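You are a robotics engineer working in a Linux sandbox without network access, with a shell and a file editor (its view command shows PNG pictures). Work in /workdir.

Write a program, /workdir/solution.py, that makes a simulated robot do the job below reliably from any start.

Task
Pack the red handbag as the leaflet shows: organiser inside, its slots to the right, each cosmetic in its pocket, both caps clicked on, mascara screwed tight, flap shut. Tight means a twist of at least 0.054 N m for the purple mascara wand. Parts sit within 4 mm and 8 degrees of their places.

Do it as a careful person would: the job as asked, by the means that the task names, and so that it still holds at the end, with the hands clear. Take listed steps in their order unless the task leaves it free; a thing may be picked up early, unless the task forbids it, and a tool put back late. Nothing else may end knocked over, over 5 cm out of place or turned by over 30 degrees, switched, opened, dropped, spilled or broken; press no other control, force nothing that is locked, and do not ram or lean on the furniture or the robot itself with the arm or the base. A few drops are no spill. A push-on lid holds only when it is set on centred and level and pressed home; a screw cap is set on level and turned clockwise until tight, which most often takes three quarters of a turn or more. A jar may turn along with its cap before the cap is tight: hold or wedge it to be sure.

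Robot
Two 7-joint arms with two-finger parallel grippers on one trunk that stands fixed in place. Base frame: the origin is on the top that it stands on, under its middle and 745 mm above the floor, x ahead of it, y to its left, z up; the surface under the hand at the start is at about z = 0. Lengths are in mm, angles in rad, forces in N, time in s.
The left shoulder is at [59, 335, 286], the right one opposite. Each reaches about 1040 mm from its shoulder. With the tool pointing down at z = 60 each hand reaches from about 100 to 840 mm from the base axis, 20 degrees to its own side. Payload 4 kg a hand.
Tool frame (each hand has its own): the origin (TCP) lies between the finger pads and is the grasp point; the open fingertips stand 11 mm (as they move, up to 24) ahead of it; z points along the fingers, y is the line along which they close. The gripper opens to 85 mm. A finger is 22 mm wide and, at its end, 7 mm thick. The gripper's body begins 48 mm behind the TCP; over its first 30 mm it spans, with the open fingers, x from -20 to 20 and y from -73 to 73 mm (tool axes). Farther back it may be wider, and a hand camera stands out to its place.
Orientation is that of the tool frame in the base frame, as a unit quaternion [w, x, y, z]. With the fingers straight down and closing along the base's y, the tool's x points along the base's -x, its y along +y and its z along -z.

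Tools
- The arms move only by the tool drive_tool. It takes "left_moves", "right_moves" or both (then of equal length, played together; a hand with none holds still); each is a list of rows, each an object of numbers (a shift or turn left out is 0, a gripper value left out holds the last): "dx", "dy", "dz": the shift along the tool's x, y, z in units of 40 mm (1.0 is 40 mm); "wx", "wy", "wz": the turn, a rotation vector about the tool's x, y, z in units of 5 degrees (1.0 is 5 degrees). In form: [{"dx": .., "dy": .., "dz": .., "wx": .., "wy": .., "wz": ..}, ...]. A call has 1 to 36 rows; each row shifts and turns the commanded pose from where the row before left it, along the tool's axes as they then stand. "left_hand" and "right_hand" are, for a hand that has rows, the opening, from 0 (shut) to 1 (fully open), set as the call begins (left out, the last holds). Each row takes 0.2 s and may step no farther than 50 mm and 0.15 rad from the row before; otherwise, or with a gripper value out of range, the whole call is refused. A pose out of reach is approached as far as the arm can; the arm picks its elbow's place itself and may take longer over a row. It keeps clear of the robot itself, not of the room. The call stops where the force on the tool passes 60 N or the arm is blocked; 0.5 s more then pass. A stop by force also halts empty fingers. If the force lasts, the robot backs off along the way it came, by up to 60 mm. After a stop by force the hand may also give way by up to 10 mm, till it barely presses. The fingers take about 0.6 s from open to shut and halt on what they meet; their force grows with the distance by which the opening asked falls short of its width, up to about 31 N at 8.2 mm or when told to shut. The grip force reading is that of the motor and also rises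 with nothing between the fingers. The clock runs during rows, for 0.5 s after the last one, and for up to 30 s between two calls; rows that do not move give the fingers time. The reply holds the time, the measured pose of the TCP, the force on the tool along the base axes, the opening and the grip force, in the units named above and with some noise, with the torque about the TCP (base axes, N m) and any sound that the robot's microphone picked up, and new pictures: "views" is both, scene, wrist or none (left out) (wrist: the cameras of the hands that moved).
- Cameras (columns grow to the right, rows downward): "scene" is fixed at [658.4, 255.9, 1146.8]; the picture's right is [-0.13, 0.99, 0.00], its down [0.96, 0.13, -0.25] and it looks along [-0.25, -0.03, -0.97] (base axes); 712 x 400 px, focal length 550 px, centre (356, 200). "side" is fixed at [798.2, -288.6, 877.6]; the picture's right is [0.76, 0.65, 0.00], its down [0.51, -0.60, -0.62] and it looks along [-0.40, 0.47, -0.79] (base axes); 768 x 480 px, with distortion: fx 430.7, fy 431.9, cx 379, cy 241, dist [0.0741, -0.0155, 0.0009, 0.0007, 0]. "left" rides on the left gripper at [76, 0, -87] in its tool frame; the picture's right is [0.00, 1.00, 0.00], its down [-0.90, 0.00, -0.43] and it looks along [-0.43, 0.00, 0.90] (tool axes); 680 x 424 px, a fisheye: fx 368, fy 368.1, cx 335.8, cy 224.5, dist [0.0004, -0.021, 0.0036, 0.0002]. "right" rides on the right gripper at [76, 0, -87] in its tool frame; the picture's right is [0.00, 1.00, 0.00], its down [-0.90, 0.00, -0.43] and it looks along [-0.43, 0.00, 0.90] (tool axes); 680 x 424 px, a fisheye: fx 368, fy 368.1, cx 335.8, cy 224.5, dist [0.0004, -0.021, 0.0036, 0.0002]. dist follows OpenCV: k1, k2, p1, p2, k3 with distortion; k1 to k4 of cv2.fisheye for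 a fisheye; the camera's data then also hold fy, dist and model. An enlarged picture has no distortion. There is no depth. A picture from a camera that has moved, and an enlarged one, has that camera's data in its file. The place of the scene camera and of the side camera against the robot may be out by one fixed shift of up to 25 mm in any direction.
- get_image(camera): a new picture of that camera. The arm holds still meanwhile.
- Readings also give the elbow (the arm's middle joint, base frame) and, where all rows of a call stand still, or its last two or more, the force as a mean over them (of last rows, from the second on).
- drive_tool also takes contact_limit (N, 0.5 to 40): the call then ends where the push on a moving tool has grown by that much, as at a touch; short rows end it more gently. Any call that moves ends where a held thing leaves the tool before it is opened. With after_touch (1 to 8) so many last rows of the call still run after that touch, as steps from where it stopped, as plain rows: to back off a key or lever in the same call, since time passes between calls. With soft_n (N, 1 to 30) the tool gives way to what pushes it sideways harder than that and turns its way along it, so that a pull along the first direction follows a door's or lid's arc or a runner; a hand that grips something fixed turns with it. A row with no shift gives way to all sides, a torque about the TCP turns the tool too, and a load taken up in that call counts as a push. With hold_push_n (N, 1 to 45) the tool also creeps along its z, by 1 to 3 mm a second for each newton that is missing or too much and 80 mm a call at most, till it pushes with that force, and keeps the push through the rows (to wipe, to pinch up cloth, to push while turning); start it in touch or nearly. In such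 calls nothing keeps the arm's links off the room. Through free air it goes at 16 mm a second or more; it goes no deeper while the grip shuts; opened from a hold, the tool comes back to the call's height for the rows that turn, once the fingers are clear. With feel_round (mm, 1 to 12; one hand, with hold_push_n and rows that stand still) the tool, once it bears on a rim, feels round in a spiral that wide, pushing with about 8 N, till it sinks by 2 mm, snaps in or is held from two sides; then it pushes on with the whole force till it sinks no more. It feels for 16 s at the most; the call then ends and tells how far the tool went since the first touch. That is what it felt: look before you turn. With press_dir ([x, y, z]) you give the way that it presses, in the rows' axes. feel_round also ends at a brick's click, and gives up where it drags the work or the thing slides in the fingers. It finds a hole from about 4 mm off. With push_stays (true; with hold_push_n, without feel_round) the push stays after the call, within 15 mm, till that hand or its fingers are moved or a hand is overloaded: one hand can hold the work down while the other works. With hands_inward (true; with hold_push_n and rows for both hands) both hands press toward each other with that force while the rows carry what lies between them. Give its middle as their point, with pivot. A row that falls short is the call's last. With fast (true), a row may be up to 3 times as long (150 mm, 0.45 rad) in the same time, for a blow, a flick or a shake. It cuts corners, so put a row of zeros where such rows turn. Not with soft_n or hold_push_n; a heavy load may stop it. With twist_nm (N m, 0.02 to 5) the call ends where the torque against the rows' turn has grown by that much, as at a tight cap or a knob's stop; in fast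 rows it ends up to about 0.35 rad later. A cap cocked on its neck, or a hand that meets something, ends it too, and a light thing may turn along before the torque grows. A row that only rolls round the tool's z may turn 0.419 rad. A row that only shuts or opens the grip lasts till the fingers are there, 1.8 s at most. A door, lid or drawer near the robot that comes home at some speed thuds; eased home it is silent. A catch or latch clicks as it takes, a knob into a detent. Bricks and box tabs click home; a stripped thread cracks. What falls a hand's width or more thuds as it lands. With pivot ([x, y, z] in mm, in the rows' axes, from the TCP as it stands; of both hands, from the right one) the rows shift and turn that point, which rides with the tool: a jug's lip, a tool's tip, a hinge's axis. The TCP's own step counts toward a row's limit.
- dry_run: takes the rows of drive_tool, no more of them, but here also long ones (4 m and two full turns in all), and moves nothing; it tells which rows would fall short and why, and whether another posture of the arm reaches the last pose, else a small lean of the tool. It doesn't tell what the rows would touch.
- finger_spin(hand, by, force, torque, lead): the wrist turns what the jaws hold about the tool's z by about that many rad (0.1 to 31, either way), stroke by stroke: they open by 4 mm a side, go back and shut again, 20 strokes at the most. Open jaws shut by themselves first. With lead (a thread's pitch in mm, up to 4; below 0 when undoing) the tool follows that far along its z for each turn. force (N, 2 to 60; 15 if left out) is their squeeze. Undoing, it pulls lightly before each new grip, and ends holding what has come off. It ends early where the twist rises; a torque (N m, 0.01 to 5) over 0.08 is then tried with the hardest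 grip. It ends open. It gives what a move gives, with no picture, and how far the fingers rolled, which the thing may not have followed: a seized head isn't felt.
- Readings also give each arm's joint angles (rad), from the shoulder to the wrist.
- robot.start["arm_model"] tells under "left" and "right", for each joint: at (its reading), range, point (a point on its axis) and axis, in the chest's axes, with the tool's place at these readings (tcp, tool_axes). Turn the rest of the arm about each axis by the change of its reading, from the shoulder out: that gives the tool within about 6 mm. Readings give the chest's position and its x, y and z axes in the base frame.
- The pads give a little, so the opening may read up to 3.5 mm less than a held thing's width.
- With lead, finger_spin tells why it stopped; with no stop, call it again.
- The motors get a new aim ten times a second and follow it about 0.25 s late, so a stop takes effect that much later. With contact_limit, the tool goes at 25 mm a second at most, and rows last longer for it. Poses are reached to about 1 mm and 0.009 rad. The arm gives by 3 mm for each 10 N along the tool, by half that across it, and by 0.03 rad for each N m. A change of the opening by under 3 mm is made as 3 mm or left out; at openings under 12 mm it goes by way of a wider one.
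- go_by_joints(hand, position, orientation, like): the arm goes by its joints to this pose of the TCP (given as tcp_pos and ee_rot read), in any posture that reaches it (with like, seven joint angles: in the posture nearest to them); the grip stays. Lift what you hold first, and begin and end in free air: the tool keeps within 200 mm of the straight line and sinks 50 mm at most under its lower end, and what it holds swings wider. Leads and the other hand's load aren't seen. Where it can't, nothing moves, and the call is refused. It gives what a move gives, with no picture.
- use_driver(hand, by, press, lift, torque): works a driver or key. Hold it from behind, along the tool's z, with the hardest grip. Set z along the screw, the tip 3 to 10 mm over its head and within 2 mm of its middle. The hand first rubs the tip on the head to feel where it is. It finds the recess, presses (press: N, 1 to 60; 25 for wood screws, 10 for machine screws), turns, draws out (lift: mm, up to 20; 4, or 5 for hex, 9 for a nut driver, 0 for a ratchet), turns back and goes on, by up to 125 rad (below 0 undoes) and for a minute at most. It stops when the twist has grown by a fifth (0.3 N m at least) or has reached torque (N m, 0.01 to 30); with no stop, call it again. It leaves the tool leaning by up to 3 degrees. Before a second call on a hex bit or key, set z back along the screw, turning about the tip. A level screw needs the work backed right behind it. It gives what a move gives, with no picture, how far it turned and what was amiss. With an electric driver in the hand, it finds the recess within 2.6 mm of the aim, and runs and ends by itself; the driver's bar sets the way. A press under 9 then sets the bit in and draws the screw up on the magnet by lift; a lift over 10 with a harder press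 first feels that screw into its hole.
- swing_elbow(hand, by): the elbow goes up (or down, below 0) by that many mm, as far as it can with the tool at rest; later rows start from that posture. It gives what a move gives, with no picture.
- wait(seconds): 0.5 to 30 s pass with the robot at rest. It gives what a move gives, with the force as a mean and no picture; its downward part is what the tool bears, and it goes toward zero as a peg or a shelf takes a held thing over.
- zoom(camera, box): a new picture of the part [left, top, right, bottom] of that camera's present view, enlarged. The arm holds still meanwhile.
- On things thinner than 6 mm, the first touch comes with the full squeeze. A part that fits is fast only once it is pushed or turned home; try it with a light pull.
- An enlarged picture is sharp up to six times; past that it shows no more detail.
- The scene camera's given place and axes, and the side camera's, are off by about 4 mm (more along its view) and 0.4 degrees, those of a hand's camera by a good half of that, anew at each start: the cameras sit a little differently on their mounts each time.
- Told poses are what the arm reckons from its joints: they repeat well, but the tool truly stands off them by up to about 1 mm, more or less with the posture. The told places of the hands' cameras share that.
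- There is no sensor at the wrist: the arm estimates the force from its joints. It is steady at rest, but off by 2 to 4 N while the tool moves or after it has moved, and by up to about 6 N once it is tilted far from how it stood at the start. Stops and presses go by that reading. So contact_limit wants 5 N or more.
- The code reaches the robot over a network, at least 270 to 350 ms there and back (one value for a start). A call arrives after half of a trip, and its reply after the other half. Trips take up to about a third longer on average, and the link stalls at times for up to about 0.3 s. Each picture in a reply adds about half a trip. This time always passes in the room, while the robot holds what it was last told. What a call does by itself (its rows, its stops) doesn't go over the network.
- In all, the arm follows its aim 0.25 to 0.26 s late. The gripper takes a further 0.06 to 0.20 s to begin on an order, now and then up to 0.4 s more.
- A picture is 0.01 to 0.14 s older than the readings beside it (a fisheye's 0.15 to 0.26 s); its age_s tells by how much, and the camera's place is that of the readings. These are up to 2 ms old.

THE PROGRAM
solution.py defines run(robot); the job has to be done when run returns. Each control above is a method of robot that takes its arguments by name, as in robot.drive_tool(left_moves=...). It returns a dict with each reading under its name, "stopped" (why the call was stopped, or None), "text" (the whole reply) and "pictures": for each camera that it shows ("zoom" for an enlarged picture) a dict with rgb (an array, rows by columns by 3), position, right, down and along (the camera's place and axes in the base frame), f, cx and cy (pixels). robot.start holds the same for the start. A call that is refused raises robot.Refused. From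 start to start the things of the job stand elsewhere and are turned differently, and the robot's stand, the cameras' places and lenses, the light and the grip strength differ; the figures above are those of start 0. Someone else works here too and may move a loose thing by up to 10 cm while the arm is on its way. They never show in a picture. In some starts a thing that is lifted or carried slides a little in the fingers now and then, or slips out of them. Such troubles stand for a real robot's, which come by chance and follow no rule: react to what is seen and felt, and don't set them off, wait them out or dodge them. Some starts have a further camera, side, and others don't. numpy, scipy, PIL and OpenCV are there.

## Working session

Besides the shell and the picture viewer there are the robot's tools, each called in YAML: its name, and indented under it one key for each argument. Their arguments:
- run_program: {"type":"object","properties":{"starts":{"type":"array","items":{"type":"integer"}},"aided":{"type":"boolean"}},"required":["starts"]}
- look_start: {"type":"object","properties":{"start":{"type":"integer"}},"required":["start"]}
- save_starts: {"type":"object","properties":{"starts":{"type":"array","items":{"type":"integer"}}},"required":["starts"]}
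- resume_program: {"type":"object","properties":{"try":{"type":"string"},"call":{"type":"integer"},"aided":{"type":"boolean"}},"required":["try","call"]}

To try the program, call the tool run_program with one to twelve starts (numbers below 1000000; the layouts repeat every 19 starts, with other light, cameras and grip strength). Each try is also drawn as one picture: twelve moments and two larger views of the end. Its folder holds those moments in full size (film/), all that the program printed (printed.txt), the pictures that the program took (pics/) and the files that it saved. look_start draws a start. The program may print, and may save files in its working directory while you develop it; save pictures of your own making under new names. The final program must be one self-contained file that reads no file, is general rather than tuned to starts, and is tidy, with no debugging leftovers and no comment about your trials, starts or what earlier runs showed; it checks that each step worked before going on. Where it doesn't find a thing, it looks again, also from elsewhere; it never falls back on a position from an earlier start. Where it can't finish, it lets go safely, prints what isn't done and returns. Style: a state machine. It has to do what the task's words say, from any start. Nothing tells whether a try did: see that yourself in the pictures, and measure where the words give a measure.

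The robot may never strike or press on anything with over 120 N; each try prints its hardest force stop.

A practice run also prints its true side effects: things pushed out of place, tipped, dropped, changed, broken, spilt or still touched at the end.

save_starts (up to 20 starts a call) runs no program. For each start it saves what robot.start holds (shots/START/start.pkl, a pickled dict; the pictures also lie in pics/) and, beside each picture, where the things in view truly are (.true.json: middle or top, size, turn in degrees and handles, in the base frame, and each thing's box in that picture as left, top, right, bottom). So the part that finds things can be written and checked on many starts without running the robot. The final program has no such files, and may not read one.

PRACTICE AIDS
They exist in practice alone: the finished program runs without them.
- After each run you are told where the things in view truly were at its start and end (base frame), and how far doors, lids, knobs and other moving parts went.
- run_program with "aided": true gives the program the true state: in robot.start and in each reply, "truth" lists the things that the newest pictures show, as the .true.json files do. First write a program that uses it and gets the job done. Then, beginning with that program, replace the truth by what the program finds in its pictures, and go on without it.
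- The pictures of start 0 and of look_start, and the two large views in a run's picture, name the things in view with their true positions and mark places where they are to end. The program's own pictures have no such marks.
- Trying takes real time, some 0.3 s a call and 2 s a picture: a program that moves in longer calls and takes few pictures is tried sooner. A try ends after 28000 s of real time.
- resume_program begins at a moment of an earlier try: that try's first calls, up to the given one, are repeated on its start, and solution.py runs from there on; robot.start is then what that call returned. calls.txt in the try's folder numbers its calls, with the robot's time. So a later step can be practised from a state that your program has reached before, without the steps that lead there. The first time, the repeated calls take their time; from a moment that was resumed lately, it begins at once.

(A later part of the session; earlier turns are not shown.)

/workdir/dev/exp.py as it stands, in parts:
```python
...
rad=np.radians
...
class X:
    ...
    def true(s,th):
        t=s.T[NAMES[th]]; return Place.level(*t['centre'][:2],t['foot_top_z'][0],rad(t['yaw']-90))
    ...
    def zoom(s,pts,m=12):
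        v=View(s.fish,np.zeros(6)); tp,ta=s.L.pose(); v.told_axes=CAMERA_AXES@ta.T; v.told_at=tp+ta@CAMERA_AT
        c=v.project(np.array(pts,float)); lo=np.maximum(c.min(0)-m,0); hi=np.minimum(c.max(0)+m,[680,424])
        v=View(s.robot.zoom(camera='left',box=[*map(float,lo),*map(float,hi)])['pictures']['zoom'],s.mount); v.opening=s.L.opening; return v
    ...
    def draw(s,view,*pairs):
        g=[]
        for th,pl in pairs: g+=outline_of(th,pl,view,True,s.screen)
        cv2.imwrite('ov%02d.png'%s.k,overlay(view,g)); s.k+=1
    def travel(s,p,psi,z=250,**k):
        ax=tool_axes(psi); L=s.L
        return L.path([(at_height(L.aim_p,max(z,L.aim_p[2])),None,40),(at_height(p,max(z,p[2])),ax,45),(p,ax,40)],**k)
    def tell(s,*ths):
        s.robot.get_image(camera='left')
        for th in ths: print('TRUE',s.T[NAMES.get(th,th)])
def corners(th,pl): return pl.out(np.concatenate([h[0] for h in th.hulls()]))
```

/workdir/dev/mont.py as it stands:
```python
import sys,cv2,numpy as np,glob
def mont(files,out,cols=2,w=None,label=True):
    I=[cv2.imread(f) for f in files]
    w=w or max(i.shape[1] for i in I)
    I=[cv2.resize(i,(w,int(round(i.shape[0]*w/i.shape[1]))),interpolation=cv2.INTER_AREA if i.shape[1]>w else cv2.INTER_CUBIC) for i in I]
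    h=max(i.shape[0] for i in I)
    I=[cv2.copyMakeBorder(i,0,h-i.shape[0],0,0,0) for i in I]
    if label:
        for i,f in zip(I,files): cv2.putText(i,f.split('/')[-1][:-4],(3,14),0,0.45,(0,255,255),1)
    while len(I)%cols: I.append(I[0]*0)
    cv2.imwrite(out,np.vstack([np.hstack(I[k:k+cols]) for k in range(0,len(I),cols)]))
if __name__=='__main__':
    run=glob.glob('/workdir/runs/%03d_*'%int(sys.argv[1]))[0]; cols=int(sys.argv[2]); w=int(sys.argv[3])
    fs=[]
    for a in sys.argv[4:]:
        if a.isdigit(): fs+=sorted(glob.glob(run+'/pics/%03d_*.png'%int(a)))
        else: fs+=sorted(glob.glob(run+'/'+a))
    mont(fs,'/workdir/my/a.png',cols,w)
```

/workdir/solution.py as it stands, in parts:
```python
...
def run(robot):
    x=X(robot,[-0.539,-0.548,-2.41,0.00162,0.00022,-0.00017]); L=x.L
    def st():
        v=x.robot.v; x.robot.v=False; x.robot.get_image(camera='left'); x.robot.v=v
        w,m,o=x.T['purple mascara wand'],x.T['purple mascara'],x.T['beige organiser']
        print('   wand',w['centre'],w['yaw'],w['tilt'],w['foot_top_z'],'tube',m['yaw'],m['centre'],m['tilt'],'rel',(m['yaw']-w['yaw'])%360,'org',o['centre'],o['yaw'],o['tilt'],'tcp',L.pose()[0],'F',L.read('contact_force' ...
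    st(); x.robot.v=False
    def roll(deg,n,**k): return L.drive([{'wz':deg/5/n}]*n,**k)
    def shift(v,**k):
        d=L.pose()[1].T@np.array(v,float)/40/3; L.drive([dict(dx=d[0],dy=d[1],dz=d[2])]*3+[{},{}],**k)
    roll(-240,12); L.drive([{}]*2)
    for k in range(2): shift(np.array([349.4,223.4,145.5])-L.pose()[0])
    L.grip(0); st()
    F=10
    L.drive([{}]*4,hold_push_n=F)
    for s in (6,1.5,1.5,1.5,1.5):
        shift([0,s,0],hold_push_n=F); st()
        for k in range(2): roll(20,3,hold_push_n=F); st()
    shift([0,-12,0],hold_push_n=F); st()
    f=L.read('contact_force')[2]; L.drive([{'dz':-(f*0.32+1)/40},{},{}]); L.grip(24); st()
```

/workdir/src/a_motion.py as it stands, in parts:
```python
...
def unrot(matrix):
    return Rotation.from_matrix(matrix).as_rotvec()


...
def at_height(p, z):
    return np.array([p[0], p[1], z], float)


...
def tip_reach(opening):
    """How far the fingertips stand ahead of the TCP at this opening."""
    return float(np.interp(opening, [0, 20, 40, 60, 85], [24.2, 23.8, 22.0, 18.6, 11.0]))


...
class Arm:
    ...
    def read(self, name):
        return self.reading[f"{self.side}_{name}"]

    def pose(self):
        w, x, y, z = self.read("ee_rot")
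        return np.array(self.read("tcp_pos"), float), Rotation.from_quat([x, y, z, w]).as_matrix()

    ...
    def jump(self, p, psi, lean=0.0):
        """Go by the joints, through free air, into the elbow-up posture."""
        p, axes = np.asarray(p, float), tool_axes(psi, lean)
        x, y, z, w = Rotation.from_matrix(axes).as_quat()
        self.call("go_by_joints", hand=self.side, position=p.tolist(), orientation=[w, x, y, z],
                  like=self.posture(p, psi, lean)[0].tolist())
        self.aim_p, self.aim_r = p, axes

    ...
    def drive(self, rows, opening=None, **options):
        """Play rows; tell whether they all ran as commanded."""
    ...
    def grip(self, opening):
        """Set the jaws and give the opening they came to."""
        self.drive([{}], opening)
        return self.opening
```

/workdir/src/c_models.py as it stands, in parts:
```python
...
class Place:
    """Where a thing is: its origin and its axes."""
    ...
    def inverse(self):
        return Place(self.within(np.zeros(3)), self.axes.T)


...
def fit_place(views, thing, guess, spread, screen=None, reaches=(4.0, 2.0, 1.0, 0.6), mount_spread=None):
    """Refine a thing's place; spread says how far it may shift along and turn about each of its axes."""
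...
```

resume_program:
  try: "015_start17"
  call: 160
  aided: true

```text
start 17: the program ran to its end; ended at 380 s after 43 calls; force stops 0; side effects: none; picture: runs/019_start17/film.png
truly, at the start (base frame, mm): red handbag middle [348.0, 287.0, 80.0], turned 89.0 degrees; beige organiser middle [240.0, 30.0, 72.0], turned 89.0 degrees; gold lipstick middle [359.0, -43.0, 46.0], turned 89.0 degrees; purple mascara middle [360.0, 27.0, 41.0], turned 89.0 degrees; teal perfume spray middle [361.0, 97.0, 50.0], turned 89.0 degrees; orange serum bottle middle [411.0, 486.0, 69.0], turned 89.0 degrees; pink highlighter carton middle [301.0, 507.0, 46.0], turned 89.0 degrees; black blusher compact middle [302.0, 587.0, 40.0], turned 89.0 degrees; gold lipstick cap middle [439.0, -44.0, 31.0], turned 89.0 degrees; purple mascara wand middle [440.0, 26.0, 70.0], turned 89.0 degrees; teal perfume cap middle [441.0, 96.0, 35.0], turned 89.0 degrees; steel wand stand middle [440.0, 26.0, 49.0], turned 89.0 degrees; red handbag flap middle [238.0, 288.0, 163.0], turned to 172.0 degrees (shut 0.0, open 172.0); white work board middle [338.0, 287.0, 11.0], turned 89.0 degrees
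truly, at the end (base frame, mm): red handbag middle [349.0, 287.0, 80.0], turned 89.0 degrees; beige organiser middle [350.0, 288.0, 78.0], turned 88.0 degrees; gold lipstick middle [348.0, 192.0, 71.0], turned -91.0 degrees; purple mascara middle [348.0, 223.0, 66.0], turned -153.0 degrees; teal perfume spray middle [349.0, 258.0, 75.0], turned -172.0 degrees; orange serum bottle middle [411.0, 486.0, 69.0], turned 89.0 degrees; pink highlighter carton middle [301.0, 507.0, 46.0], turned 89.0 degrees; black blusher compact middle [302.0, 587.0, 40.0], turned 89.0 degrees; gold lipstick cap middle [348.0, 192.0, 90.0], turned 89.0 degrees; purple mascara wand middle [348.0, 223.0, 91.0], turned -147.0 degrees; teal perfume cap middle [349.0, 258.0, 108.0], turned 98.0 degrees; red handbag flap middle [238.0, 289.0, 163.0], turned to 172.0 degrees (shut 0.0, open 172.0); white work board middle [338.0, 287.0, 11.0], turned 89.0 degrees; steel wand stand middle [440.0, 26.0, 49.0], turned 89.0 degrees
truly, parts that move: red handbag flap turns from 0 (shut) to 172 (open) degrees: 172 at the start, 172 to 172 on the way, 172 at the end
1.0] -8.0 3 [49.0, 133.0] tube -22.0 [350.0, 225.0, 66.0] 3 rel 346.0 org [351.0, 288.0, 78.0] 89.0 0 tcp [351.5 229.  145.1] F [0.3, -1.2, 10.4] M [-0.21, 0.03, 0.22] 
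   wand [350.0, 227.0, 91.0] -28.0 3 [49.0, 133.0] tube -41.0 [349.0, 226.0, 66.0] 3 rel 347.0 org [351.0, 288.0, 78.0] 89.0 0 tcp [350.7 229.4 144.9] F [0.7, -2.1, 10.0] M [-0.05, 0.34, 0.1] 
   wand [350.0, 227.0, 91.0] -28.0 4 [49.0, 133.0] tube -41.0 [350.0, 226.0, 66.0] 4 rel 347.0 org [351.0, 289.0, 78.0] 89.0 0 tcp [351.5 229.9 144.8] F [0.5, -3.3, 9.9] M [-0.18, 0.44, 0.09] 
   wand [350.0, 228.0, 91.0] -48.0 5 [49.0, 133.0] tube -61.0 [349.0, 226.0, 66.0] 5 rel 347.0 org [351.0, 289.0, 78.0] 89.0 0 tcp [350.4 230.9 144.7] F [0.6, -1.7, 7.4] M [-0.02, 0.2, 0.17] 
   wand [350.0, 228.0, 91.0] -68.0 5 [48.0, 133.0] tube -81.0 [350.0, 226.0, 66.0] 5 rel 347.0 org [351.0, 289.0, 78.0] 89.0 0 tcp [350.9 230.7 144.5] F [0.0, -0.2, 6.3] M [-0.15, 0.31, 0.26] 
   wand [351.0, 229.0, 91.0] -68.0 5 [48.0, 133.0] tube -81.0 [350.0, 227.0, 66.0] 5 rel 347.0 org [351.0, 289.0, 78.0] 89.0 0 tcp [351.3 231.7 144.3] F [-0.8, -2.1, 11.8] M [-0.05, 0.35, 0.26] 
   wand [351.0, 229.0, 91.0] -87.0 5 [48.0, 133.0] tube -95.0 [350.0, 227.0, 66.0] 5 rel 352.0 org [351.0, 289.0, 78.0] 89.0 0 tcp [351.1 232.2 144.1] F [-1.0, -1.9, 11.3] M [-0.01, -0.08, 0.09] 
   wand [351.0, 229.0, 91.0] -107.0 5 [48.0, 133.0] tube -114.0 [350.0, 227.0, 66.0] 5 rel 353.0 org [351.0, 289.0, 78.0] 89.0 0 tcp [351.7 232.1 143.9] F [-0.5, -0.8, 10.3] M [0.02, -0.23, 0.21] 
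   wand [351.0, 230.0, 91.0] -107.0 6 [48.0, 133.0] tube -114.0 [350.0, 227.0, 66.0] 6 rel 353.0 org [351.0, 290.0, 78.0] 89.0 0 tcp [352.2 232.7 143.9] F [0.1, -3.1, 9.7] M [0.01, -0.12, 0.16] 
   wand [352.0, 230.0, 91.0] -127.0 6 [49.0, 133.0] tube -133.0 [350.0, 228.0, 66.0] 6 rel 354.0 org [351.0, 291.0, 78.0] 89.0 0 tcp [352.1 233.2 143.9] F [1.7, -3.9, 9.7] M [0.17, -0.14, 0.26] 
   wand [351.0, 230.0, 91.0] -146.0 5 [48.0, 133.0] tube -153.0 [350.0, 228.0, 66.0] 5 rel 353.0 org [351.0, 291.0, 78.0] 89.0 0 tcp [351.5 233.3 143.6] F [0.7, -3.2, 8.4] M [0.22, -0.33, 0.21] 
   wand [351.0, 224.0, 91.0] -147.0 3 [49.0, 133.0] tube -153.0 [350.0, 224.0, 66.0] 3 rel 354.0 org [351.0, 289.0, 78.0] 89.0 0 tcp [351.9 223.8 142.9] F [0.3, 5.6, 10.5] M [-0.14, -0.01, 0.17] 
   wand [348.0, 223.0, 91.0] -147.0 0 [49.0, 132.0] tube -153.0 [348.0, 223.0, 66.0] 0 rel 354.0 org [350.0, 288.0, 78.0] 88.0 0 tcp [350.4 223.  143.3] F [0.3, 0.1, 0.4] M [0.3, 0.0, 0.25]
```

```bash
cd /workdir; cut -c1-260 runs/019_start17/printed.txt
```

```text
   wand [350.0, 223.0, 91.0] 52.0 0 [49.0, 132.0] tube 35.0 [350.0, 223.0, 66.0] 0 rel 343.0 org [351.0, 287.0, 78.0] 89.0 0 tcp [349.2 223.1 143.5] F [1.0, 0.2, -0.2] M [0.17, 0.08, 0.16] 
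   wand [350.0, 222.0, 91.0] 52.0 0 [49.0, 132.0] tube 35.0 [350.0, 222.0, 66.0] 0 rel 343.0 org [351.0, 287.0, 78.0] 89.0 0 tcp [350.4 223.1 146.1] F [-0.4, -0.9, -1.0] M [0.25, -0.01, 0.0] 
   wand [351.0, 226.0, 90.0] 51.0 3 [49.0, 132.0] tube 34.0 [350.0, 224.0, 66.0] 3 rel 343.0 org [351.0, 287.0, 78.0] 89.0 0 tcp [351.7 228.5 145.2] F [0.0, -3.0, 10.4] M [0.2, 0.03, 0.04] 
   wand [350.0, 225.0, 91.0] 32.0 3 [49.0, 133.0] tube 18.0 [350.0, 224.0, 66.0] 3 rel 346.0 org [351.0, 287.0, 78.0] 89.0 0 tcp [351.3 228.4 145.2] F [0.0, -1.7, 7.9] M [0.42, -0.15, 0.08] 
   wand [351.0, 226.0, 90.0] 12.0 3 [48.0, 132.0] tube -2.0 [350.0, 224.0, 66.0] 3 rel 346.0 org [351.0, 287.0, 78.0] 89.0 0 tcp [351.7 228.4 144.9] F [0.4, -1.0, 12.0] M [0.08, 0.04, 0.09] 
   wand [350.0, 227.0, 90.0] 12.0 3 [48.0, 133.0] tube -2.0 [350.0, 225.0, 66.0] 3 rel 346.0 org [351.0, 288.0, 78.0] 89.0 0 tcp [351.6 229.3 145.2] F [-0.7, -2.7, 9.9] M [0.08, -0.07, 0.1] 
   wand [350.0, 226.0, 91.0] -8.0 3 [49.0, 133.0] tube -22.0 [350.0, 225.0, 66.0] 3 rel 346.0 org [351.0, 288.0, 78.0] 89.0 0 tcp [351.5 229.  145.1] F [0.3, -1.2, 10.4] M [-0.21, 0.03, 0.22] 
   wand [350.0, 227.0, 91.0] -28.0 3 [49.0, 133.0] tube -41.0 [349.0, 226.0, 66.0] 3 rel 347.0 org [351.0, 288.0, 78.0] 89.0 0 tcp [350.7 229.4 144.9] F [0.7, -2.1, 10.0] M [-0.05, 0.34, 0.1] 
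   wand [350.0, 227.0, 91.0] -28.0 4 [49.0, 133.0] tube -41.0 [350.0, 226.0, 66.0] 4 rel 347.0 org [351.0, 289.0, 78.0] 89.0 0 tcp [351.5 229.9 144.8] F [0.5, -3.3, 9.9] M [-0.18, 0.44, 0.09] 
   wand [350.0, 228.0, 91.0] -48.0 5 [49.0, 133.0] tube -61.0 [349.0, 226.0, 66.0] 5 rel 347.0 org [351.0, 289.0, 78.0] 89.0 0 tcp [350.4 230.9 144.7] F [0.6, -1.7, 7.4] M [-0.02, 0.2, 0.17] 
   wand [350.0, 228.0, 91.0] -68.0 5 [48.0, 133.0] tube -81.0 [350.0, 226.0, 66.0] 5 rel 347.0 org [351.0, 289.0, 78.0] 89.0 0 tcp [350.9 230.7 144.5] F [0.0, -0.2, 6.3] M [-0.15, 0.31, 0.26] 
   wand [351.0, 229.0, 91.0] -68.0 5 [48.0, 133.0] tube -81.0 [350.0, 227.0, 66.0] 5 rel 347.0 org [351.0, 289.0, 78.0] 89.0 0 tcp [351.3 231.7 144.3] F [-0.8, -2.1, 11.8] M [-0.05, 0.35, 0.26] 
   wand [351.0, 229.0, 91.0] -87.0 5 [48.0, 133.0] tube -95.0 [350.0, 227.0, 66.0] 5 rel 352.0 org [351.0, 289.0, 78.0] 89.0 0 tcp [351.1 232.2 144.1] F [-1.0, -1.9, 11.3] M [-0.01, -0.08, 0.09] 
   wand [351.0, 229.0, 91.0] -107.0 5 [48.0, 133.0] tube -114.0 [350.0, 227.0, 66.0] 5 rel 353.0 org [351.0, 289.0, 78.0] 89.0 0 tcp [351.7 232.1 143.9] F [-0.5, -0.8, 10.3] M [0.02, -0.23, 0.21] 
   wand [351.0, 230.0, 91.0] -107.0 6 [48.0, 133.0] tube -114.0 [350.0, 227.0, 66.0] 6 rel 353.0 org [351.0, 290.0, 78.0] 89.0 0 tcp [352.2 232.7 143.9] F [0.1, -3.1, 9.7] M [0.01, -0.12, 0.16] 
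   wand [352.0, 230.0, 91.0] -127.0 6 [49.0, 133.0] tube -133.0 [350.0, 228.0, 66.0] 6 rel 354.0 org [351.0, 291.0, 78.0] 89.0 0 tcp [352.1 233.2 143.9] F [1.7, -3.9, 9.7] M [0.17, -0.14, 0.26] 
   wand [351.0, 230.0, 91.0] -146.0 5 [48.0, 133.0] tube -153.0 [350.0, 228.0, 66.0] 5 rel 353.0 org [351.0, 291.0, 78.0] 89.0 0 tcp [351.5 233.3 143.6] F [0.7, -3.2, 8.4] M [0.22, -0.33, 0.21] 
   wand [351.0, 224.0, 91.0] -147.0 3 [49.0, 133.0] tube -153.0 [350.0, 224.0, 66.0] 3 rel 354.0 org [351.0, 289.0, 78.0] 89.0 0 tcp [351.9 223.8 142.9] F [0.3, 5.6, 10.5] M [-0.14, -0.01, 0.17] 
   wand [348.0, 223.0, 91.0] -147.0 0 [49.0, 132.0] tube -153.0 [348.0, 223.0, 66.0] 0 rel 354.0 org [350.0, 288.0, 78.0] 88.0 0 tcp [350.4 223.  143.3] F [0.3, 0.1, 0.4] M [0.3, 0.0, 0.25] 
```

```bash
cd /workdir; python3 - <<'EOF'
s=open('solution.py').read()
a=s.index("    roll(-240,12)")
s=s[:a]+"""    shift([0,0,20]); L.grip(0)
    roll(-240,12); L.drive([{}]*2)
    for k in range(2): shift(np.array([349.4,223.4,159])-L.pose()[0])
    st()
    for F in (15,20,25,30,35):
        L.drive([{}]*6,hold_push_n=F); st()
        for k in range(2): roll(22,3,hold_push_n=F); st()
    shift([0,0,25]); st()
"""
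open('solution.py','w').write(s)
EOF
```

```text
(no output)
```

resume_program:
  try: "015_start17"
  call: 160
  aided: true

```text
start 17: the program ran to its end; ended at 378 s after 40 calls; force stops 0; side effects: none; picture: runs/020_start17/film.png
truly, at the start (base frame, mm): red handbag middle [348.0, 287.0, 80.0], turned 89.0 degrees; beige organiser middle [240.0, 30.0, 72.0], turned 89.0 degrees; gold lipstick middle [359.0, -43.0, 46.0], turned 89.0 degrees; purple mascara middle [360.0, 27.0, 41.0], turned 89.0 degrees; teal perfume spray middle [361.0, 97.0, 50.0], turned 89.0 degrees; orange serum bottle middle [411.0, 486.0, 69.0], turned 89.0 degrees; pink highlighter carton middle [301.0, 507.0, 46.0], turned 89.0 degrees; black blusher compact middle [302.0, 587.0, 40.0], turned 89.0 degrees; gold lipstick cap middle [439.0, -44.0, 31.0], turned 89.0 degrees; purple mascara wand middle [440.0, 26.0, 70.0], turned 89.0 degrees; teal perfume cap middle [441.0, 96.0, 35.0], turned 89.0 degrees; steel wand stand middle [440.0, 26.0, 49.0], turned 89.0 degrees; red handbag flap middle [238.0, 288.0, 163.0], turned to 172.0 degrees (shut 0.0, open 172.0); white work board middle [338.0, 287.0, 11.0], turned 89.0 degrees
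truly, at the end (base frame, mm): red handbag middle [349.0, 287.0, 80.0], turned 89.0 degrees; beige organiser middle [353.0, 286.0, 78.0], turned 89.0 degrees; gold lipstick middle [352.0, 190.0, 71.0], turned -91.0 degrees; purple mascara middle [353.0, 223.0, 66.0], turned -167.0 degrees; teal perfume spray middle [353.0, 255.0, 75.0], turned 180.0 degrees; orange serum bottle middle [411.0, 486.0, 69.0], turned 89.0 degrees; pink highlighter carton middle [301.0, 507.0, 46.0], turned 89.0 degrees; black blusher compact middle [302.0, 587.0, 40.0], turned 89.0 degrees; gold lipstick cap middle [352.0, 190.0, 90.0], turned 89.0 degrees; purple mascara wand middle [353.0, 223.0, 91.0], turned -167.0 degrees; teal perfume cap middle [353.0, 255.0, 108.0], turned 89.0 degrees; red handbag flap middle [239.0, 288.0, 163.0], turned to 172.0 degrees (shut 0.0, open 172.0); white work board middle [338.0, 287.0, 11.0], turned 89.0 degrees; steel wand stand middle [440.0, 26.0, 49.0], turned 89.0 degrees
truly, parts that move: red handbag flap turns from 0 (shut) to 172 (open) degrees: 172 at the start, 172 to 172 on the way, 172 at the end
d [352.0, 223.0, 90.0] 8.0 1 [49.0, 132.0] tube -1.0 [351.0, 223.0, 65.0] 1 rel 351.0 org [352.0, 287.0, 78.0] 89.0 0 tcp [351.4 223.7 155.1] F [-2.3, 1.1, 21.2] M [0.09, 0.17, 0.06] 
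   wand [352.0, 223.0, 90.0] -14.0 0 [49.0, 132.0] tube -16.0 [352.0, 223.0, 65.0] 0 rel 358.0 org [352.0, 287.0, 78.0] 89.0 0 tcp [351.8 223.7 155. ] F [-2.0, 1.5, 22.9] M [0.14, 0.07, 0.07] 
   wand [352.0, 223.0, 90.0] -36.0 1 [49.0, 132.0] tube -37.0 [352.0, 223.0, 66.0] 1 rel 359.0 org [352.0, 287.0, 78.0] 89.0 0 tcp [351.8 223.9 155. ] F [-1.3, 1.4, 18.6] M [0.26, -0.01, -0.02] 
   wand [352.0, 222.0, 90.0] -36.0 1 [48.0, 132.0] tube -37.0 [352.0, 222.0, 65.0] 1 rel 359.0 org [352.0, 287.0, 78.0] 89.0 0 tcp [352.1 223.8 155. ] F [-1.4, 1.5, 24.2] M [0.25, 0.03, -0.02] 
   wand [352.0, 222.0, 90.0] -58.0 1 [48.0, 132.0] tube -58.0 [352.0, 222.0, 65.0] 1 rel 0.0 org [352.0, 287.0, 78.0] 89.0 0 tcp [352.4 223.8 154.9] F [-0.5, 0.0, 26.0] M [0.23, -0.01, -0.01] 
   wand [352.0, 222.0, 90.0] -80.0 1 [48.0, 132.0] tube -80.0 [352.0, 222.0, 65.0] 1 rel 0.0 org [352.0, 287.0, 78.0] 89.0 0 tcp [352.5 223.2 154.8] F [-0.6, 0.3, 24.0] M [0.3, 0.05, 0.2] 
   wand [353.0, 222.0, 90.0] -80.0 1 [48.0, 132.0] tube -80.0 [352.0, 222.0, 65.0] 1 rel 0.0 org [352.0, 286.0, 78.0] 89.0 0 tcp [353.4 223.1 154.7] F [-1.5, 0.4, 29.6] M [0.3, 0.06, 0.19] 
   wand [353.0, 222.0, 90.0] -102.0 1 [48.0, 132.0] tube -102.0 [352.0, 222.0, 65.0] 1 rel 0.0 org [352.0, 286.0, 78.0] 89.0 0 tcp [353.  222.6 154.7] F [-1.3, 1.0, 29.0] M [0.26, 0.09, 0.36] 
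   wand [353.0, 222.0, 90.0] -124.0 1 [48.0, 132.0] tube -124.0 [352.0, 222.0, 65.0] 1 rel 0.0 org [352.0, 286.0, 78.0] 89.0 0 tcp [353.6 222.7 154.6] F [-1.4, 0.1, 30.3] M [0.17, 0.17, 0.15] 
   wand [353.0, 222.0, 90.0] -124.0 1 [48.0, 132.0] tube -124.0 [353.0, 222.0, 65.0] 1 rel 0.0 org [353.0, 286.0, 78.0] 89.0 0 tcp [353.5 222.  154.6] F [-1.3, 0.5, 34.7] M [0.15, 0.11, 0.11] 
   wand [353.0, 222.0, 90.0] -146.0 1 [48.0, 131.0] tube -146.0 [353.0, 223.0, 65.0] 1 rel 0.0 org [353.0, 286.0, 78.0] 89.0 0 tcp [353.2 222.1 154.6] F [-1.2, -0.2, 32.9] M [0.28, 0.37, -0.04] 
   wand [353.0, 222.0, 90.0] -168.0 1 [48.0, 132.0] tube -168.0 [353.0, 223.0, 65.0] 1 rel 0.0 org [353.0, 286.0, 78.0] 89.0 0 tcp [353.1 222.3 154.6] F [-2.1, -0.9, 34.3] M [0.54, 0.29, 0.03] 
   wand [353.0, 223.0, 91.0] -167.0 0 [49.0, 132.0] tube -167.0 [353.0, 223.0, 66.0] 0 rel 0.0 org [353.0, 286.0, 78.0] 89.0 0 tcp [349.7 223.4 165.8] F [0.3, 0.7, -2.0] M [0.12, -0.12, -0.07]
```

```bash
cd /workdir; cut -c1-260 runs/020_start17/printed.txt
```

```text
   wand [350.0, 223.0, 91.0] 52.0 0 [49.0, 132.0] tube 35.0 [350.0, 223.0, 66.0] 0 rel 343.0 org [351.0, 287.0, 78.0] 89.0 0 tcp [349.2 223.1 143.5] F [1.0, 0.2, -0.2] M [0.17, 0.08, 0.16] 
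   wand [350.0, 223.0, 91.0] 52.0 0 [49.0, 132.0] tube 35.0 [350.0, 223.0, 66.0] 0 rel 343.0 org [351.0, 287.0, 78.0] 89.0 0 tcp [348.9 223.6 159.3] F [0.6, 0.2, 0.6] M [0.31, -0.01, 0.21] 
   wand [351.0, 223.0, 90.0] 52.0 1 [49.0, 132.0] tube 35.0 [350.0, 223.0, 66.0] 1 rel 343.0 org [351.0, 287.0, 78.0] 89.0 0 tcp [350.7 223.7 155.5] F [-1.2, -1.0, 15.6] M [0.29, 0.06, 0.11] 
   wand [351.0, 223.0, 90.0] 30.0 0 [49.0, 132.0] tube 17.0 [351.0, 223.0, 66.0] 0 rel 347.0 org [351.0, 287.0, 78.0] 89.0 0 tcp [351.  224.2 155.5] F [-0.6, 0.0, 13.4] M [0.28, 0.07, 0.12] 
   wand [351.0, 223.0, 90.0] 8.0 1 [49.0, 132.0] tube -1.0 [351.0, 223.0, 66.0] 1 rel 351.0 org [352.0, 287.0, 78.0] 89.0 0 tcp [351.2 223.8 155.4] F [-2.3, 0.5, 15.9] M [0.16, 0.04, 0.02] 
   wand [352.0, 223.0, 90.0] 8.0 1 [49.0, 132.0] tube -1.0 [351.0, 223.0, 65.0] 1 rel 351.0 org [352.0, 287.0, 78.0] 89.0 0 tcp [351.4 223.7 155.1] F [-2.3, 1.1, 21.2] M [0.09, 0.17, 0.06] 
   wand [352.0, 223.0, 90.0] -14.0 0 [49.0, 132.0] tube -16.0 [352.0, 223.0, 65.0] 0 rel 358.0 org [352.0, 287.0, 78.0] 89.0 0 tcp [351.8 223.7 155. ] F [-2.0, 1.5, 22.9] M [0.14, 0.07, 0.07] 
   wand [352.0, 223.0, 90.0] -36.0 1 [49.0, 132.0] tube -37.0 [352.0, 223.0, 66.0] 1 rel 359.0 org [352.0, 287.0, 78.0] 89.0 0 tcp [351.8 223.9 155. ] F [-1.3, 1.4, 18.6] M [0.26, -0.01, -0.02] 
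   wand [352.0, 222.0, 90.0] -36.0 1 [48.0, 132.0] tube -37.0 [352.0, 222.0, 65.0] 1 rel 359.0 org [352.0, 287.0, 78.0] 89.0 0 tcp [352.1 223.8 155. ] F [-1.4, 1.5, 24.2] M [0.25, 0.03, -0.02] 
   wand [352.0, 222.0, 90.0] -58.0 1 [48.0, 132.0] tube -58.0 [352.0, 222.0, 65.0] 1 rel 0.0 org [352.0, 287.0, 78.0] 89.0 0 tcp [352.4 223.8 154.9] F [-0.5, 0.0, 26.0] M [0.23, -0.01, -0.01] 
   wand [352.0, 222.0, 90.0] -80.0 1 [48.0, 132.0] tube -80.0 [352.0, 222.0, 65.0] 1 rel 0.0 org [352.0, 287.0, 78.0] 89.0 0 tcp [352.5 223.2 154.8] F [-0.6, 0.3, 24.0] M [0.3, 0.05, 0.2] 
   wand [353.0, 222.0, 90.0] -80.0 1 [48.0, 132.0] tube -80.0 [352.0, 222.0, 65.0] 1 rel 0.0 org [352.0, 286.0, 78.0] 89.0 0 tcp [353.4 223.1 154.7] F [-1.5, 0.4, 29.6] M [0.3, 0.06, 0.19] 
   wand [353.0, 222.0, 90.0] -102.0 1 [48.0, 132.0] tube -102.0 [352.0, 222.0, 65.0] 1 rel 0.0 org [352.0, 286.0, 78.0] 89.0 0 tcp [353.  222.6 154.7] F [-1.3, 1.0, 29.0] M [0.26, 0.09, 0.36] 
   wand [353.0, 222.0, 90.0] -124.0 1 [48.0, 132.0] tube -124.0 [352.0, 222.0, 65.0] 1 rel 0.0 org [352.0, 286.0, 78.0] 89.0 0 tcp [353.6 222.7 154.6] F [-1.4, 0.1, 30.3] M [0.17, 0.17, 0.15] 
   wand [353.0, 222.0, 90.0] -124.0 1 [48.0, 132.0] tube -124.0 [353.0, 222.0, 65.0] 1 rel 0.0 org [353.0, 286.0, 78.0] 89.0 0 tcp [353.5 222.  154.6] F [-1.3, 0.5, 34.7] M [0.15, 0.11, 0.11] 
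   wand [353.0, 222.0, 90.0] -146.0 1 [48.0, 131.0] tube -146.0 [353.0, 223.0, 65.0] 1 rel 0.0 org [353.0, 286.0, 78.0] 89.0 0 tcp [353.2 222.1 154.6] F [-1.2, -0.2, 32.9] M [0.28, 0.37, -0.04] 
   wand [353.0, 222.0, 90.0] -168.0 1 [48.0, 132.0] tube -168.0 [353.0, 223.0, 65.0] 1 rel 0.0 org [353.0, 286.0, 78.0] 89.0 0 tcp [353.1 222.3 154.6] F [-2.1, -0.9, 34.3] M [0.54, 0.29, 0.03] 
   wand [353.0, 223.0, 91.0] -167.0 0 [49.0, 132.0] tube -167.0 [353.0, 223.0, 66.0] 0 rel 0.0 org [353.0, 286.0, 78.0] 89.0 0 tcp [349.7 223.4 165.8] F [0.3, 0.7, -2.0] M [0.12, -0.12, -0.07] 
```

```bash
cd /workdir; tail -3 runs/020_start17/calls.txt; cat > solution.py <<'EOF'
exec(open('/workdir/dev/exp.py').read())
def run(robot):
    x=X(robot,[-0.539,-0.548,-2.41,0.00162,0.00022,-0.00017]); L=x.L
    L.drive([{'dz':-1}]*2+[{},{}]); L.jump([350,300,300],0.)
    x.robot.get_image(camera='scene'); x.robot.get_image(camera='side')
    bag=x.bag(); o=x.true(ORGANISER)
    x.travel(at_height(o.origin+[0,20,0],220),bag.yaw+rad(90),250,opening=60,settle=2)
    v=x.zoom(corners(ORGANISER,o)); o,sh=fit_place([v],ORGANISER,o,[3,3,0.3,0,0,.03],x.screen); print('org',o.origin,o.yaw,sh); x.draw(v,(ORGANISER,o))
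    for th,turn,w,grip,off in ((COMPACT,90,44,47,-5),(CARTON,0,16,54,0),(SERUM,90,19,57,0)):
        t=x.true(th); psi=bag.yaw+rad(turn); up=grip+tip_reach(w)
        x.travel(at_height(t.origin,165),psi,250,opening=w+14,settle=2)
        v=x.zoom(corners(th,t)); t,sh=fit_place([v],th,t,[3,3,0,0,0,0.02 if th is not SERUM else 0],x.screen); print(th.name,t.origin,t.yaw,sh); x.draw(v,(th,t))
        L.go(t.out([0,off,up]),step=20,settle=2); L.grip(0)
        rel=Place(L.aim_p,L.aim_r).inverse()@t
        L.go(L.aim_p+[0,0,25],step=10)
        goal=o.out([0,POCKETS[th]+off,DECK]); psi=o.yaw+rad(turn)
        x.travel(goal+[0,0,up+20],psi,270,settle=3)
        h=Place(*L.pose())@rel
        v=x.zoom(np.r_[corners(th,h),o.out([[-30,116,DECK],[30,116,DECK],[30,15,DECK],[-30,15,DECK]])])
        h2,sh=fit_place([v],th,h,[1,1,1,.02,.02,.02 if th is not SERUM else 0],x.screen); print('held',h2.origin-h.origin,np.degrees(unrot(h2.axes@h.axes.T)),sh)
        o2,sh=fit_place([v],ORGANISER,o,[2,2,0.3,0,0,.005],x.screen,(2,1,.6)); print('org',o2.origin,o2.yaw,sh); x.draw(v,(ORGANISER,o2),(th,h2))
        d=o2.out([0,POCKETS[th],DECK])-h2.origin; print('shift',d)
        L.go(L.aim_p+[d[0],d[1],d[2]+4],step=15,settle=2)
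        L.go(at_height(L.aim_p,97+tip_reach(w)),step=3,contact_limit=6)
        L.grip(w+3.5); L.go(at_height(L.aim_p,200),step=25); x.tell(th,ORGANISER)
    x.travel([200,290,330],0.,330,opening=85); x.robot.get_image(camera='left')
    print(x.T['red handbag flap'],x.T['red handbag'])
    x.travel([250,200,300],rad(130),300); x.robot.get_image(camera='left')
    x.robot.zoom(camera='side',box=[300,150,520,330])
EOF
```

```text
198 375.1 s get_image
199 377.1 s drive_tool
200 377.4 s get_image
```

resume_program:
  try: "020_start17"
  call: 199
  aided: true

```text
start 17: the program ran to its end; ended at 471 s after 47 calls; force stops 0; side effects: none; picture: runs/021_start17/film.png
truly, at the start (base frame, mm): red handbag middle [348.0, 287.0, 80.0], turned 89.0 degrees; beige organiser middle [240.0, 30.0, 72.0], turned 89.0 degrees; gold lipstick middle [359.0, -43.0, 46.0], turned 89.0 degrees; purple mascara middle [360.0, 27.0, 41.0], turned 89.0 degrees; teal perfume spray middle [361.0, 97.0, 50.0], turned 89.0 degrees; orange serum bottle middle [411.0, 486.0, 69.0], turned 89.0 degrees; pink highlighter carton middle [301.0, 507.0, 46.0], turned 89.0 degrees; black blusher compact middle [302.0, 587.0, 40.0], turned 89.0 degrees; gold lipstick cap middle [439.0, -44.0, 31.0], turned 89.0 degrees; purple mascara wand middle [440.0, 26.0, 70.0], turned 89.0 degrees; teal perfume cap middle [441.0, 96.0, 35.0], turned 89.0 degrees; steel wand stand middle [440.0, 26.0, 49.0], turned 89.0 degrees; red handbag flap middle [238.0, 288.0, 163.0], turned to 172.0 degrees (shut 0.0, open 172.0); white work board middle [338.0, 287.0, 11.0], turned 89.0 degrees
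truly, at the end (base frame, mm): red handbag middle [350.0, 287.0, 80.0], turned 89.0 degrees; beige organiser middle [354.0, 286.0, 78.0], turned 89.0 degrees; gold lipstick middle [353.0, 189.0, 71.0], turned -91.0 degrees; purple mascara middle [353.0, 222.0, 66.0], turned -168.0 degrees; teal perfume spray middle [354.0, 254.0, 75.0], turned 179.0 degrees; orange serum bottle middle [355.0, 319.0, 82.0], turned 90.0 degrees; pink highlighter carton middle [355.0, 355.0, 71.0], turned 89.0 degrees; black blusher compact middle [356.0, 386.0, 65.0], turned 89.0 degrees; gold lipstick cap middle [353.0, 189.0, 90.0], turned 89.0 degrees; purple mascara wand middle [353.0, 222.0, 91.0], turned -168.0 degrees; teal perfume cap middle [354.0, 254.0, 108.0], turned 89.0 degrees; red handbag flap middle [240.0, 289.0, 163.0], turned to 172.0 degrees (shut 0.0, open 172.0); white work board middle [338.0, 287.0, 11.0], turned 89.0 degrees; steel wand stand middle [440.0, 26.0, 49.0], turned 89.0 degrees
truly, parts that move: red handbag flap turns from 0 (shut) to 172 (open) degrees: 172 at the start, 172 to 172 on the way, 172 at the end
arton', 'centre': [355.0, 355.0, 71.0], 'size': [16.0, 46.0, 72.0], 'yaw': 89.0, 'tilt': 0, 'foot_top_z': [35.0, 107.0]}
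TRUE {'name': 'beige organiser', 'centre': [354.0, 286.0, 78.0], 'size': [232.0, 66.0, 100.0], 'yaw': 89.0, 'tilt': 0, 'foot_top_z': [28.0, 128.0]}
 #31 drive l 21 {'left_hand': 0.38823529411764707} [410.8, 486.2, 164.9] F [0.6, 1.0, 0.9] M [0.2, 0.0, 0.0] op 32.8 0.0   t 443.7
 #32 shot 9 left
serum [409.74 485.98  22.  ] -0.017453292519943295 0.6454545454545455
 #33 drive l 6  [409.8, 486.3, 103.0] F [0.6, 0.6, 0.1] M [0.06, 0.22, -0.04] op 32.8 0.0   t 446.3
 #34 drive l 1 {'left_hand': 0.0} [409.9, 486.3, 103.2] F [0.6, 0.6, 0.5] M [0.06, 0.24, -0.04] op 18.9 22.2   t 447.7
 #35 drive l 3  [409.8, 486.4, 128.0] F [-0.3, 0.8, -1.8] M [0.01, -0.15, -0.08] op 18.9 22.1   t 449.2
 #36 drive l 16  [352.7, 320.0, 163.6] F [-0.9, -0.7, -0.5] M [0.14, -0.12, 0.17] op 18.9 21.7   t 453.2
 #37 shot 10 left
held [-0.13  0.05  0.27] [ 0.   -0.11 -0.  ] 0.7222222222222222
org [352.84 286.38  28.01] -0.014809405003889444 0.12807881773399016
shift [  0.77  -1.04 -19.99]
 #38 drive l 4  [353.9, 319.0, 147.2] F [1.1, 0.6, -0.7] M [-0.1, 0.23, 0.11] op 18.9 22.0   t 455.3
 #39 drive l 9 {'contact_limit': 6} [353.9, 319.4, 120.4] F [0.5, -0.5, 0.0] M [0.23, 0.0, -0.01] op 18.9 22.0   t 458.0
 #40 drive l 1 {'left_hand': 0.2647058823529412} [353.8, 319.4, 120.1] F [0.5, -0.5, 0.7] M [0.24, 0.01, -0.01] op 22.9 0.1   t 459.2
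 #41 drive l 4  [353.7, 318.9, 199.7] F [-0.2, -0.4, -0.9] M [0.28, -0.12, 0.07] op 22.9 0.1   t 460.8
 #42 shot 11 left
TRUE {'name': 'orange serum bottle', 'centre': [355.0, 319.0, 82.0], 'size': [28.0, 28.0, 93.0], 'yaw': 90.0, 'tilt': 0, 'foot_top_z': [35.0, 128.0]}
TRUE {'name': 'beige organiser', 'centre': [354.0, 286.0, 78.0], 'size': [232.0, 66.0, 100.0], 'yaw': 89.0, 'tilt': 0, 'foot_top_z': [28.0, 128.0]}
 #43 drive l 17 {'left_hand': 1.0} [200.2, 289.7, 329.2] F [1.2, 0.2, 0.4] M [0.22, 0.27, 0.21] op 85.3 0.1   t 465.5
 #44 shot 12 left
{'name': 'red handbag flap', 'centre': [240.0, 289.0, 163.0], 'handles': [[211.0, 289.0, 216.0]], 'moves': 'turns', 'axis': [-0.02, -1.0, 0.0], 'pivot': [304.0, 288.0, 140.0], 'now': 172.0, 'shut_open': [0.0, 172.0]} {'name': 'red handbag', 'centre': [350.0, 287.0, 80.0], 'size': [250.0, 90.0, 115.0], 'yaw': 89.0, 'tilt': 0, 'foot_top_z': [22.0, 137.0]}
 #45 drive l 17  [250.7, 199.8, 299.1] F [-0.7, 2.0, 0.2] M [-0.19, -0.03, 0.2] op 85.3 0.1   t 470.2
 #46 shot 13 left
 #47 shot 14 side
```

```bash
cd /workdir; cut -c1-260 runs/021_start17/printed.txt; python3 dev/mont.py 21 4 400 'ov*.png'
```

```text
 #1 drive l 4  [349.3, 223.3, 245.5] F [0.8, -0.2, -1.3] M [0.16, 0.18, -0.01] op 0.0 18.3   t 378.7
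 #2 go_by l 0  [350.0, 300.1, 300.1] F [0.0, 0.7, -1.7] M [0.17, -0.06, -0.01] op 0.0 18.1   t 388.2
 #3 shot 0 scene
 #4 shot 1 side
 #5 drive l 16 {'left_hand': 0.7058823529411765} [352.8, 306.0, 219.3] F [0.0, 0.3, 1.0] M [0.19, -0.13, -0.04] op 60.9 0.0   t 393.3
 #6 shot 2 left
org [351.86 286.92  28.01] -0.014694723760293885 0.5978260869565217
 #7 drive l 15 {'left_hand': 0.6823529411764706} [301.7, 586.2, 164.8] F [0.2, -0.2, 0.7] M [0.27, -0.01, 0.02] op 57.5 0.0   t 397.7
 #8 shot 3 left
blusher compact [301.39 588.42  10.  ] -0.012390794372059527 0.35526315789473684
 #9 drive l 7  [301.0, 583.1, 78.3] F [0.9, 0.5, -0.5] M [0.29, 0.02, 0.07] op 57.5 0.1   t 400.4
 #10 drive l 1 {'left_hand': 0.0} [301.0, 583.0, 78.3] F [1.0, 0.6, -0.4] M [0.29, 0.03, 0.08] op 44.1 21.7   t 402.4
 #11 drive l 3  [301.1, 582.8, 103.3] F [-0.2, 0.7, -1.4] M [0.07, 0.0, 0.06] op 44.1 21.8   t 403.8
 #12 drive l 18  [353.6, 382.4, 151.6] F [0.5, -0.4, -0.3] M [0.37, 0.0, 0.28] op 44.1 21.9   t 408.2
 #13 shot 4 left
held [ 0.26  0.41 -0.15] [-0.19  0.12 -0.03] 0.3888888888888889
org [351.97 286.22  28.02] -0.014934487457632862 0.25892857142857145
shift [ -0.54  -0.41 -20.09]
 #14 drive l 4  [352.8, 382.1, 135.3] F [-0.4, 0.8, 0.3] M [0.17, -0.21, 0.32] op 44.1 21.7   t 410.4
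 #15 drive l 6 {'contact_limit': 6} [352.5, 382.2, 119.8] F [-1.6, 0.2, 4.0] M [0.14, -0.38, 0.18] op 44.1 22.3   t 412.4
 #16 drive l 1 {'left_hand': 0.5588235294117647} [350.8, 382.1, 119.4] F [-3.8, 1.4, 4.7] M [0.01, -0.25, 0.12] op 47.2 0.1   t 413.6
 #17 drive l 4  [352.3, 382.3, 200.5] F [-0.3, -0.4, -1.7] M [0.13, 0.03, -0.06] op 48.1 0.1   t 415.3
 #18 shot 5 left
TRUE {'name': 'black blusher compact', 'centre': [356.0, 386.0, 65.0], 'size': [12.0, 44.0, 60.0], 'yaw': 89.0, 'tilt': 0, 'foot_top_z': [35.0, 95.0]}
TRUE {'name': 'beige organiser', 'centre': [353.0, 286.0, 78.0], 'size': [232.0, 66.0, 100.0], 'yaw': 89.0, 'tilt': 0, 'foot_top_z': [28.0, 128.0]}
 #19 drive l 21 {'left_hand': 0.35294117647058826} [300.9, 506.8, 164.8] F [-0.3, -0.3, 0.0] M [0.24, 0.03, 0.17] op 30.0 0.0   t 420.8
 #20 shot 6 left
highlighter carton [298.67 507.48  10.  ] -0.01150559893908919 0.8181818181818182
 #21 drive l 6  [298.2, 507.4, 87.8] F [1.0, 0.1, 1.9] M [-0.1, 0.08, 0.03] op 30.0 0.0   t 423.4
 #22 drive l 1 {'left_hand': 0.0} [298.2, 507.4, 87.8] F [1.0, 0.2, 2.0] M [-0.08, 0.09, 0.03] op 16.0 21.7   t 424.8
 #23 drive l 3  [298.1, 507.8, 112.6] F [0.3, -0.7, -1.7] M [0.16, -0.03, 0.12] op 16.0 21.8   t 426.2
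 #24 drive l 16  [353.1, 356.3, 160.9] F [0.1, 0.3, 1.3] M [-0.01, 0.1, 0.17] op 16.0 22.1   t 430.2
 #25 shot 7 left
held [ 0.07 -0.37 -0.15] [-0.17  0.16 -0.21] 0.6617647058823529
org [351.74 285.67  28.02] -0.014718441388096198 0.38095238095238093
shift [ -0.79  -1.37 -19.88]
 #26 drive l 4  [352.2, 354.3, 145.0] F [1.1, 0.2, 1.4] M [0.13, 0.14, 0.25] op 15.5 21.2   t 432.4
 #27 drive l 9 {'contact_limit': 6} [352.2, 354.6, 120.7] F [0.2, 0.3, 2.1] M [0.11, 0.11, 0.27] op 15.5 21.8   t 435.1
 #28 drive l 1 {'left_hand': 0.22941176470588234} [352.2, 354.6, 120.8] F [0.4, 0.3, 2.4] M [0.11, 0.12, 0.27] op 19.5 0.1   t 436.5
 #29 drive l 4  [352.6, 355.0, 200.8] F [0.9, 0.5, -1.4] M [0.18, 0.16, 0.1] op 19.9 0.1   t 438.1
 #30 shot 8 left
TRUE {'name': 'pink highlighter carton', 'centre': [355.0, 355.0, 71.0], 'size': [16.0, 46.0, 72.0], 'yaw': 89.0, 'tilt': 0, 'foot_top_z': [35.0, 107.0]}
TRUE {'name': 'beige organiser', 'centre': [354.0, 286.0, 78.0], 'size': [232.0, 66.0, 100.0], 'yaw': 89.0, 'tilt': 0, 'foot_top_z': [28.0, 128.0]}
 #31 drive l 21 {'left_hand': 0.38823529411764707} [410.8, 486.2, 164.9] F [0.6, 1.0, 0.9] M [0.2, 0.0, 0.0] op 32.8 0.0   t 443.7
 #32 shot 9 left
serum [409.74 485.98  22.  ] -0.017453292519943295 0.6454545454545455
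 #33 drive l 6  [409.8, 486.3, 103.0] F [0.6, 0.6, 0.1] M [0.06, 0.22, -0.04] op 32.8 0.0   t 446.3
 #34 drive l 1 {'left_hand': 0.0} [409.9, 486.3, 103.2] F [0.6, 0.6, 0.5] M [0.06, 0.24, -0.04] op 18.9 22.2   t 447.7
 #35 drive l 3  [409.8, 486.4, 128.0] F [-0.3, 0.8, -1.8] M [0.01, -0.15, -0.08] op 18.9 22.1   t 449.2
 #36 drive l 16  [352.7, 320.0, 163.6] F [-0.9, -0.7, -0.5] M [0.14, -0.12, 0.17] op 18.9 21.7   t 453.2
 #37 shot 10 left
held [-0.13  0.05  0.27] [ 0.   -0.11 -0.  ] 0.7222222222222222
org [352.84 286.38  28.01] -0.014809405003889444 0.12807881773399016
shift [  0.77  -1.04 -19.99]
 #38 drive l 4  [353.9, 319.0, 147.2] F [1.1, 0.6, -0.7] M [-0.1, 0.23, 0.11] op 18.9 22.0   t 455.3
 #39 drive l 9 {'contact_limit': 6} [353.9, 319.4, 120.4] F [0.5, -0.5, 0.0] M [0.23, 0.0, -0.01] op 18.9 22.0   t 458.0
 #40 drive l 1 {'left_hand': 0.2647058823529412} [353.8, 319.4, 120.1] F [0.5, -0.5, 0.7] M [0.24, 0.01, -0.01] op 22.9 0.1   t 459.2
 #41 drive l 4  [353.7, 318.9, 199.7] F [-0.2, -0.4, -0.9] M [0.28, -0.12, 0.07] op 22.9 0.1   t 460.8
 #42 shot 11 left
TRUE {'name': 'orange serum bottle', 'centre': [355.0, 319.0, 82.0], 'size': [28.0, 28.0, 93.0], 'yaw': 90.0, 'tilt': 0, 'foot_top_z': [35.0, 128.0]}
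TRUE {'name': 'beige organiser', 'centre': [354.0, 286.0, 78.0], 'size': [232.0, 66.0, 100.0], 'yaw': 89.0, 'tilt': 0, 'foot_top_z': [28.0, 128.0]}
 #43 drive l 17 {'left_hand': 1.0} [200.2, 289.7, 329.2] F [1.2, 0.2, 0.4] M [0.22, 0.27, 0.21] op 85.3 0.1   t 465.5
 #44 shot 12 left
{'name': 'red handbag flap', 'centre': [240.0, 289.0, 163.0], 'handles': [[211.0, 289.0, 216.0]], 'moves': 'turns', 'axis': [-0.02, -1.0, 0.0], 'pivot': [304.0, 288.0, 140.0], 'now': 172.0, 'shut_open': [0.0, 172.0]} {'name': 'red handbag', 'centre': [350.0, 2
 #45 drive l 17  [250.7, 199.8, 299.1] F [-0.7, 2.0, 0.2] M [-0.19, -0.03, 0.2] op 85.3 0.1   t 470.2
 #46 shot 13 left
 #47 shot 14 side
```

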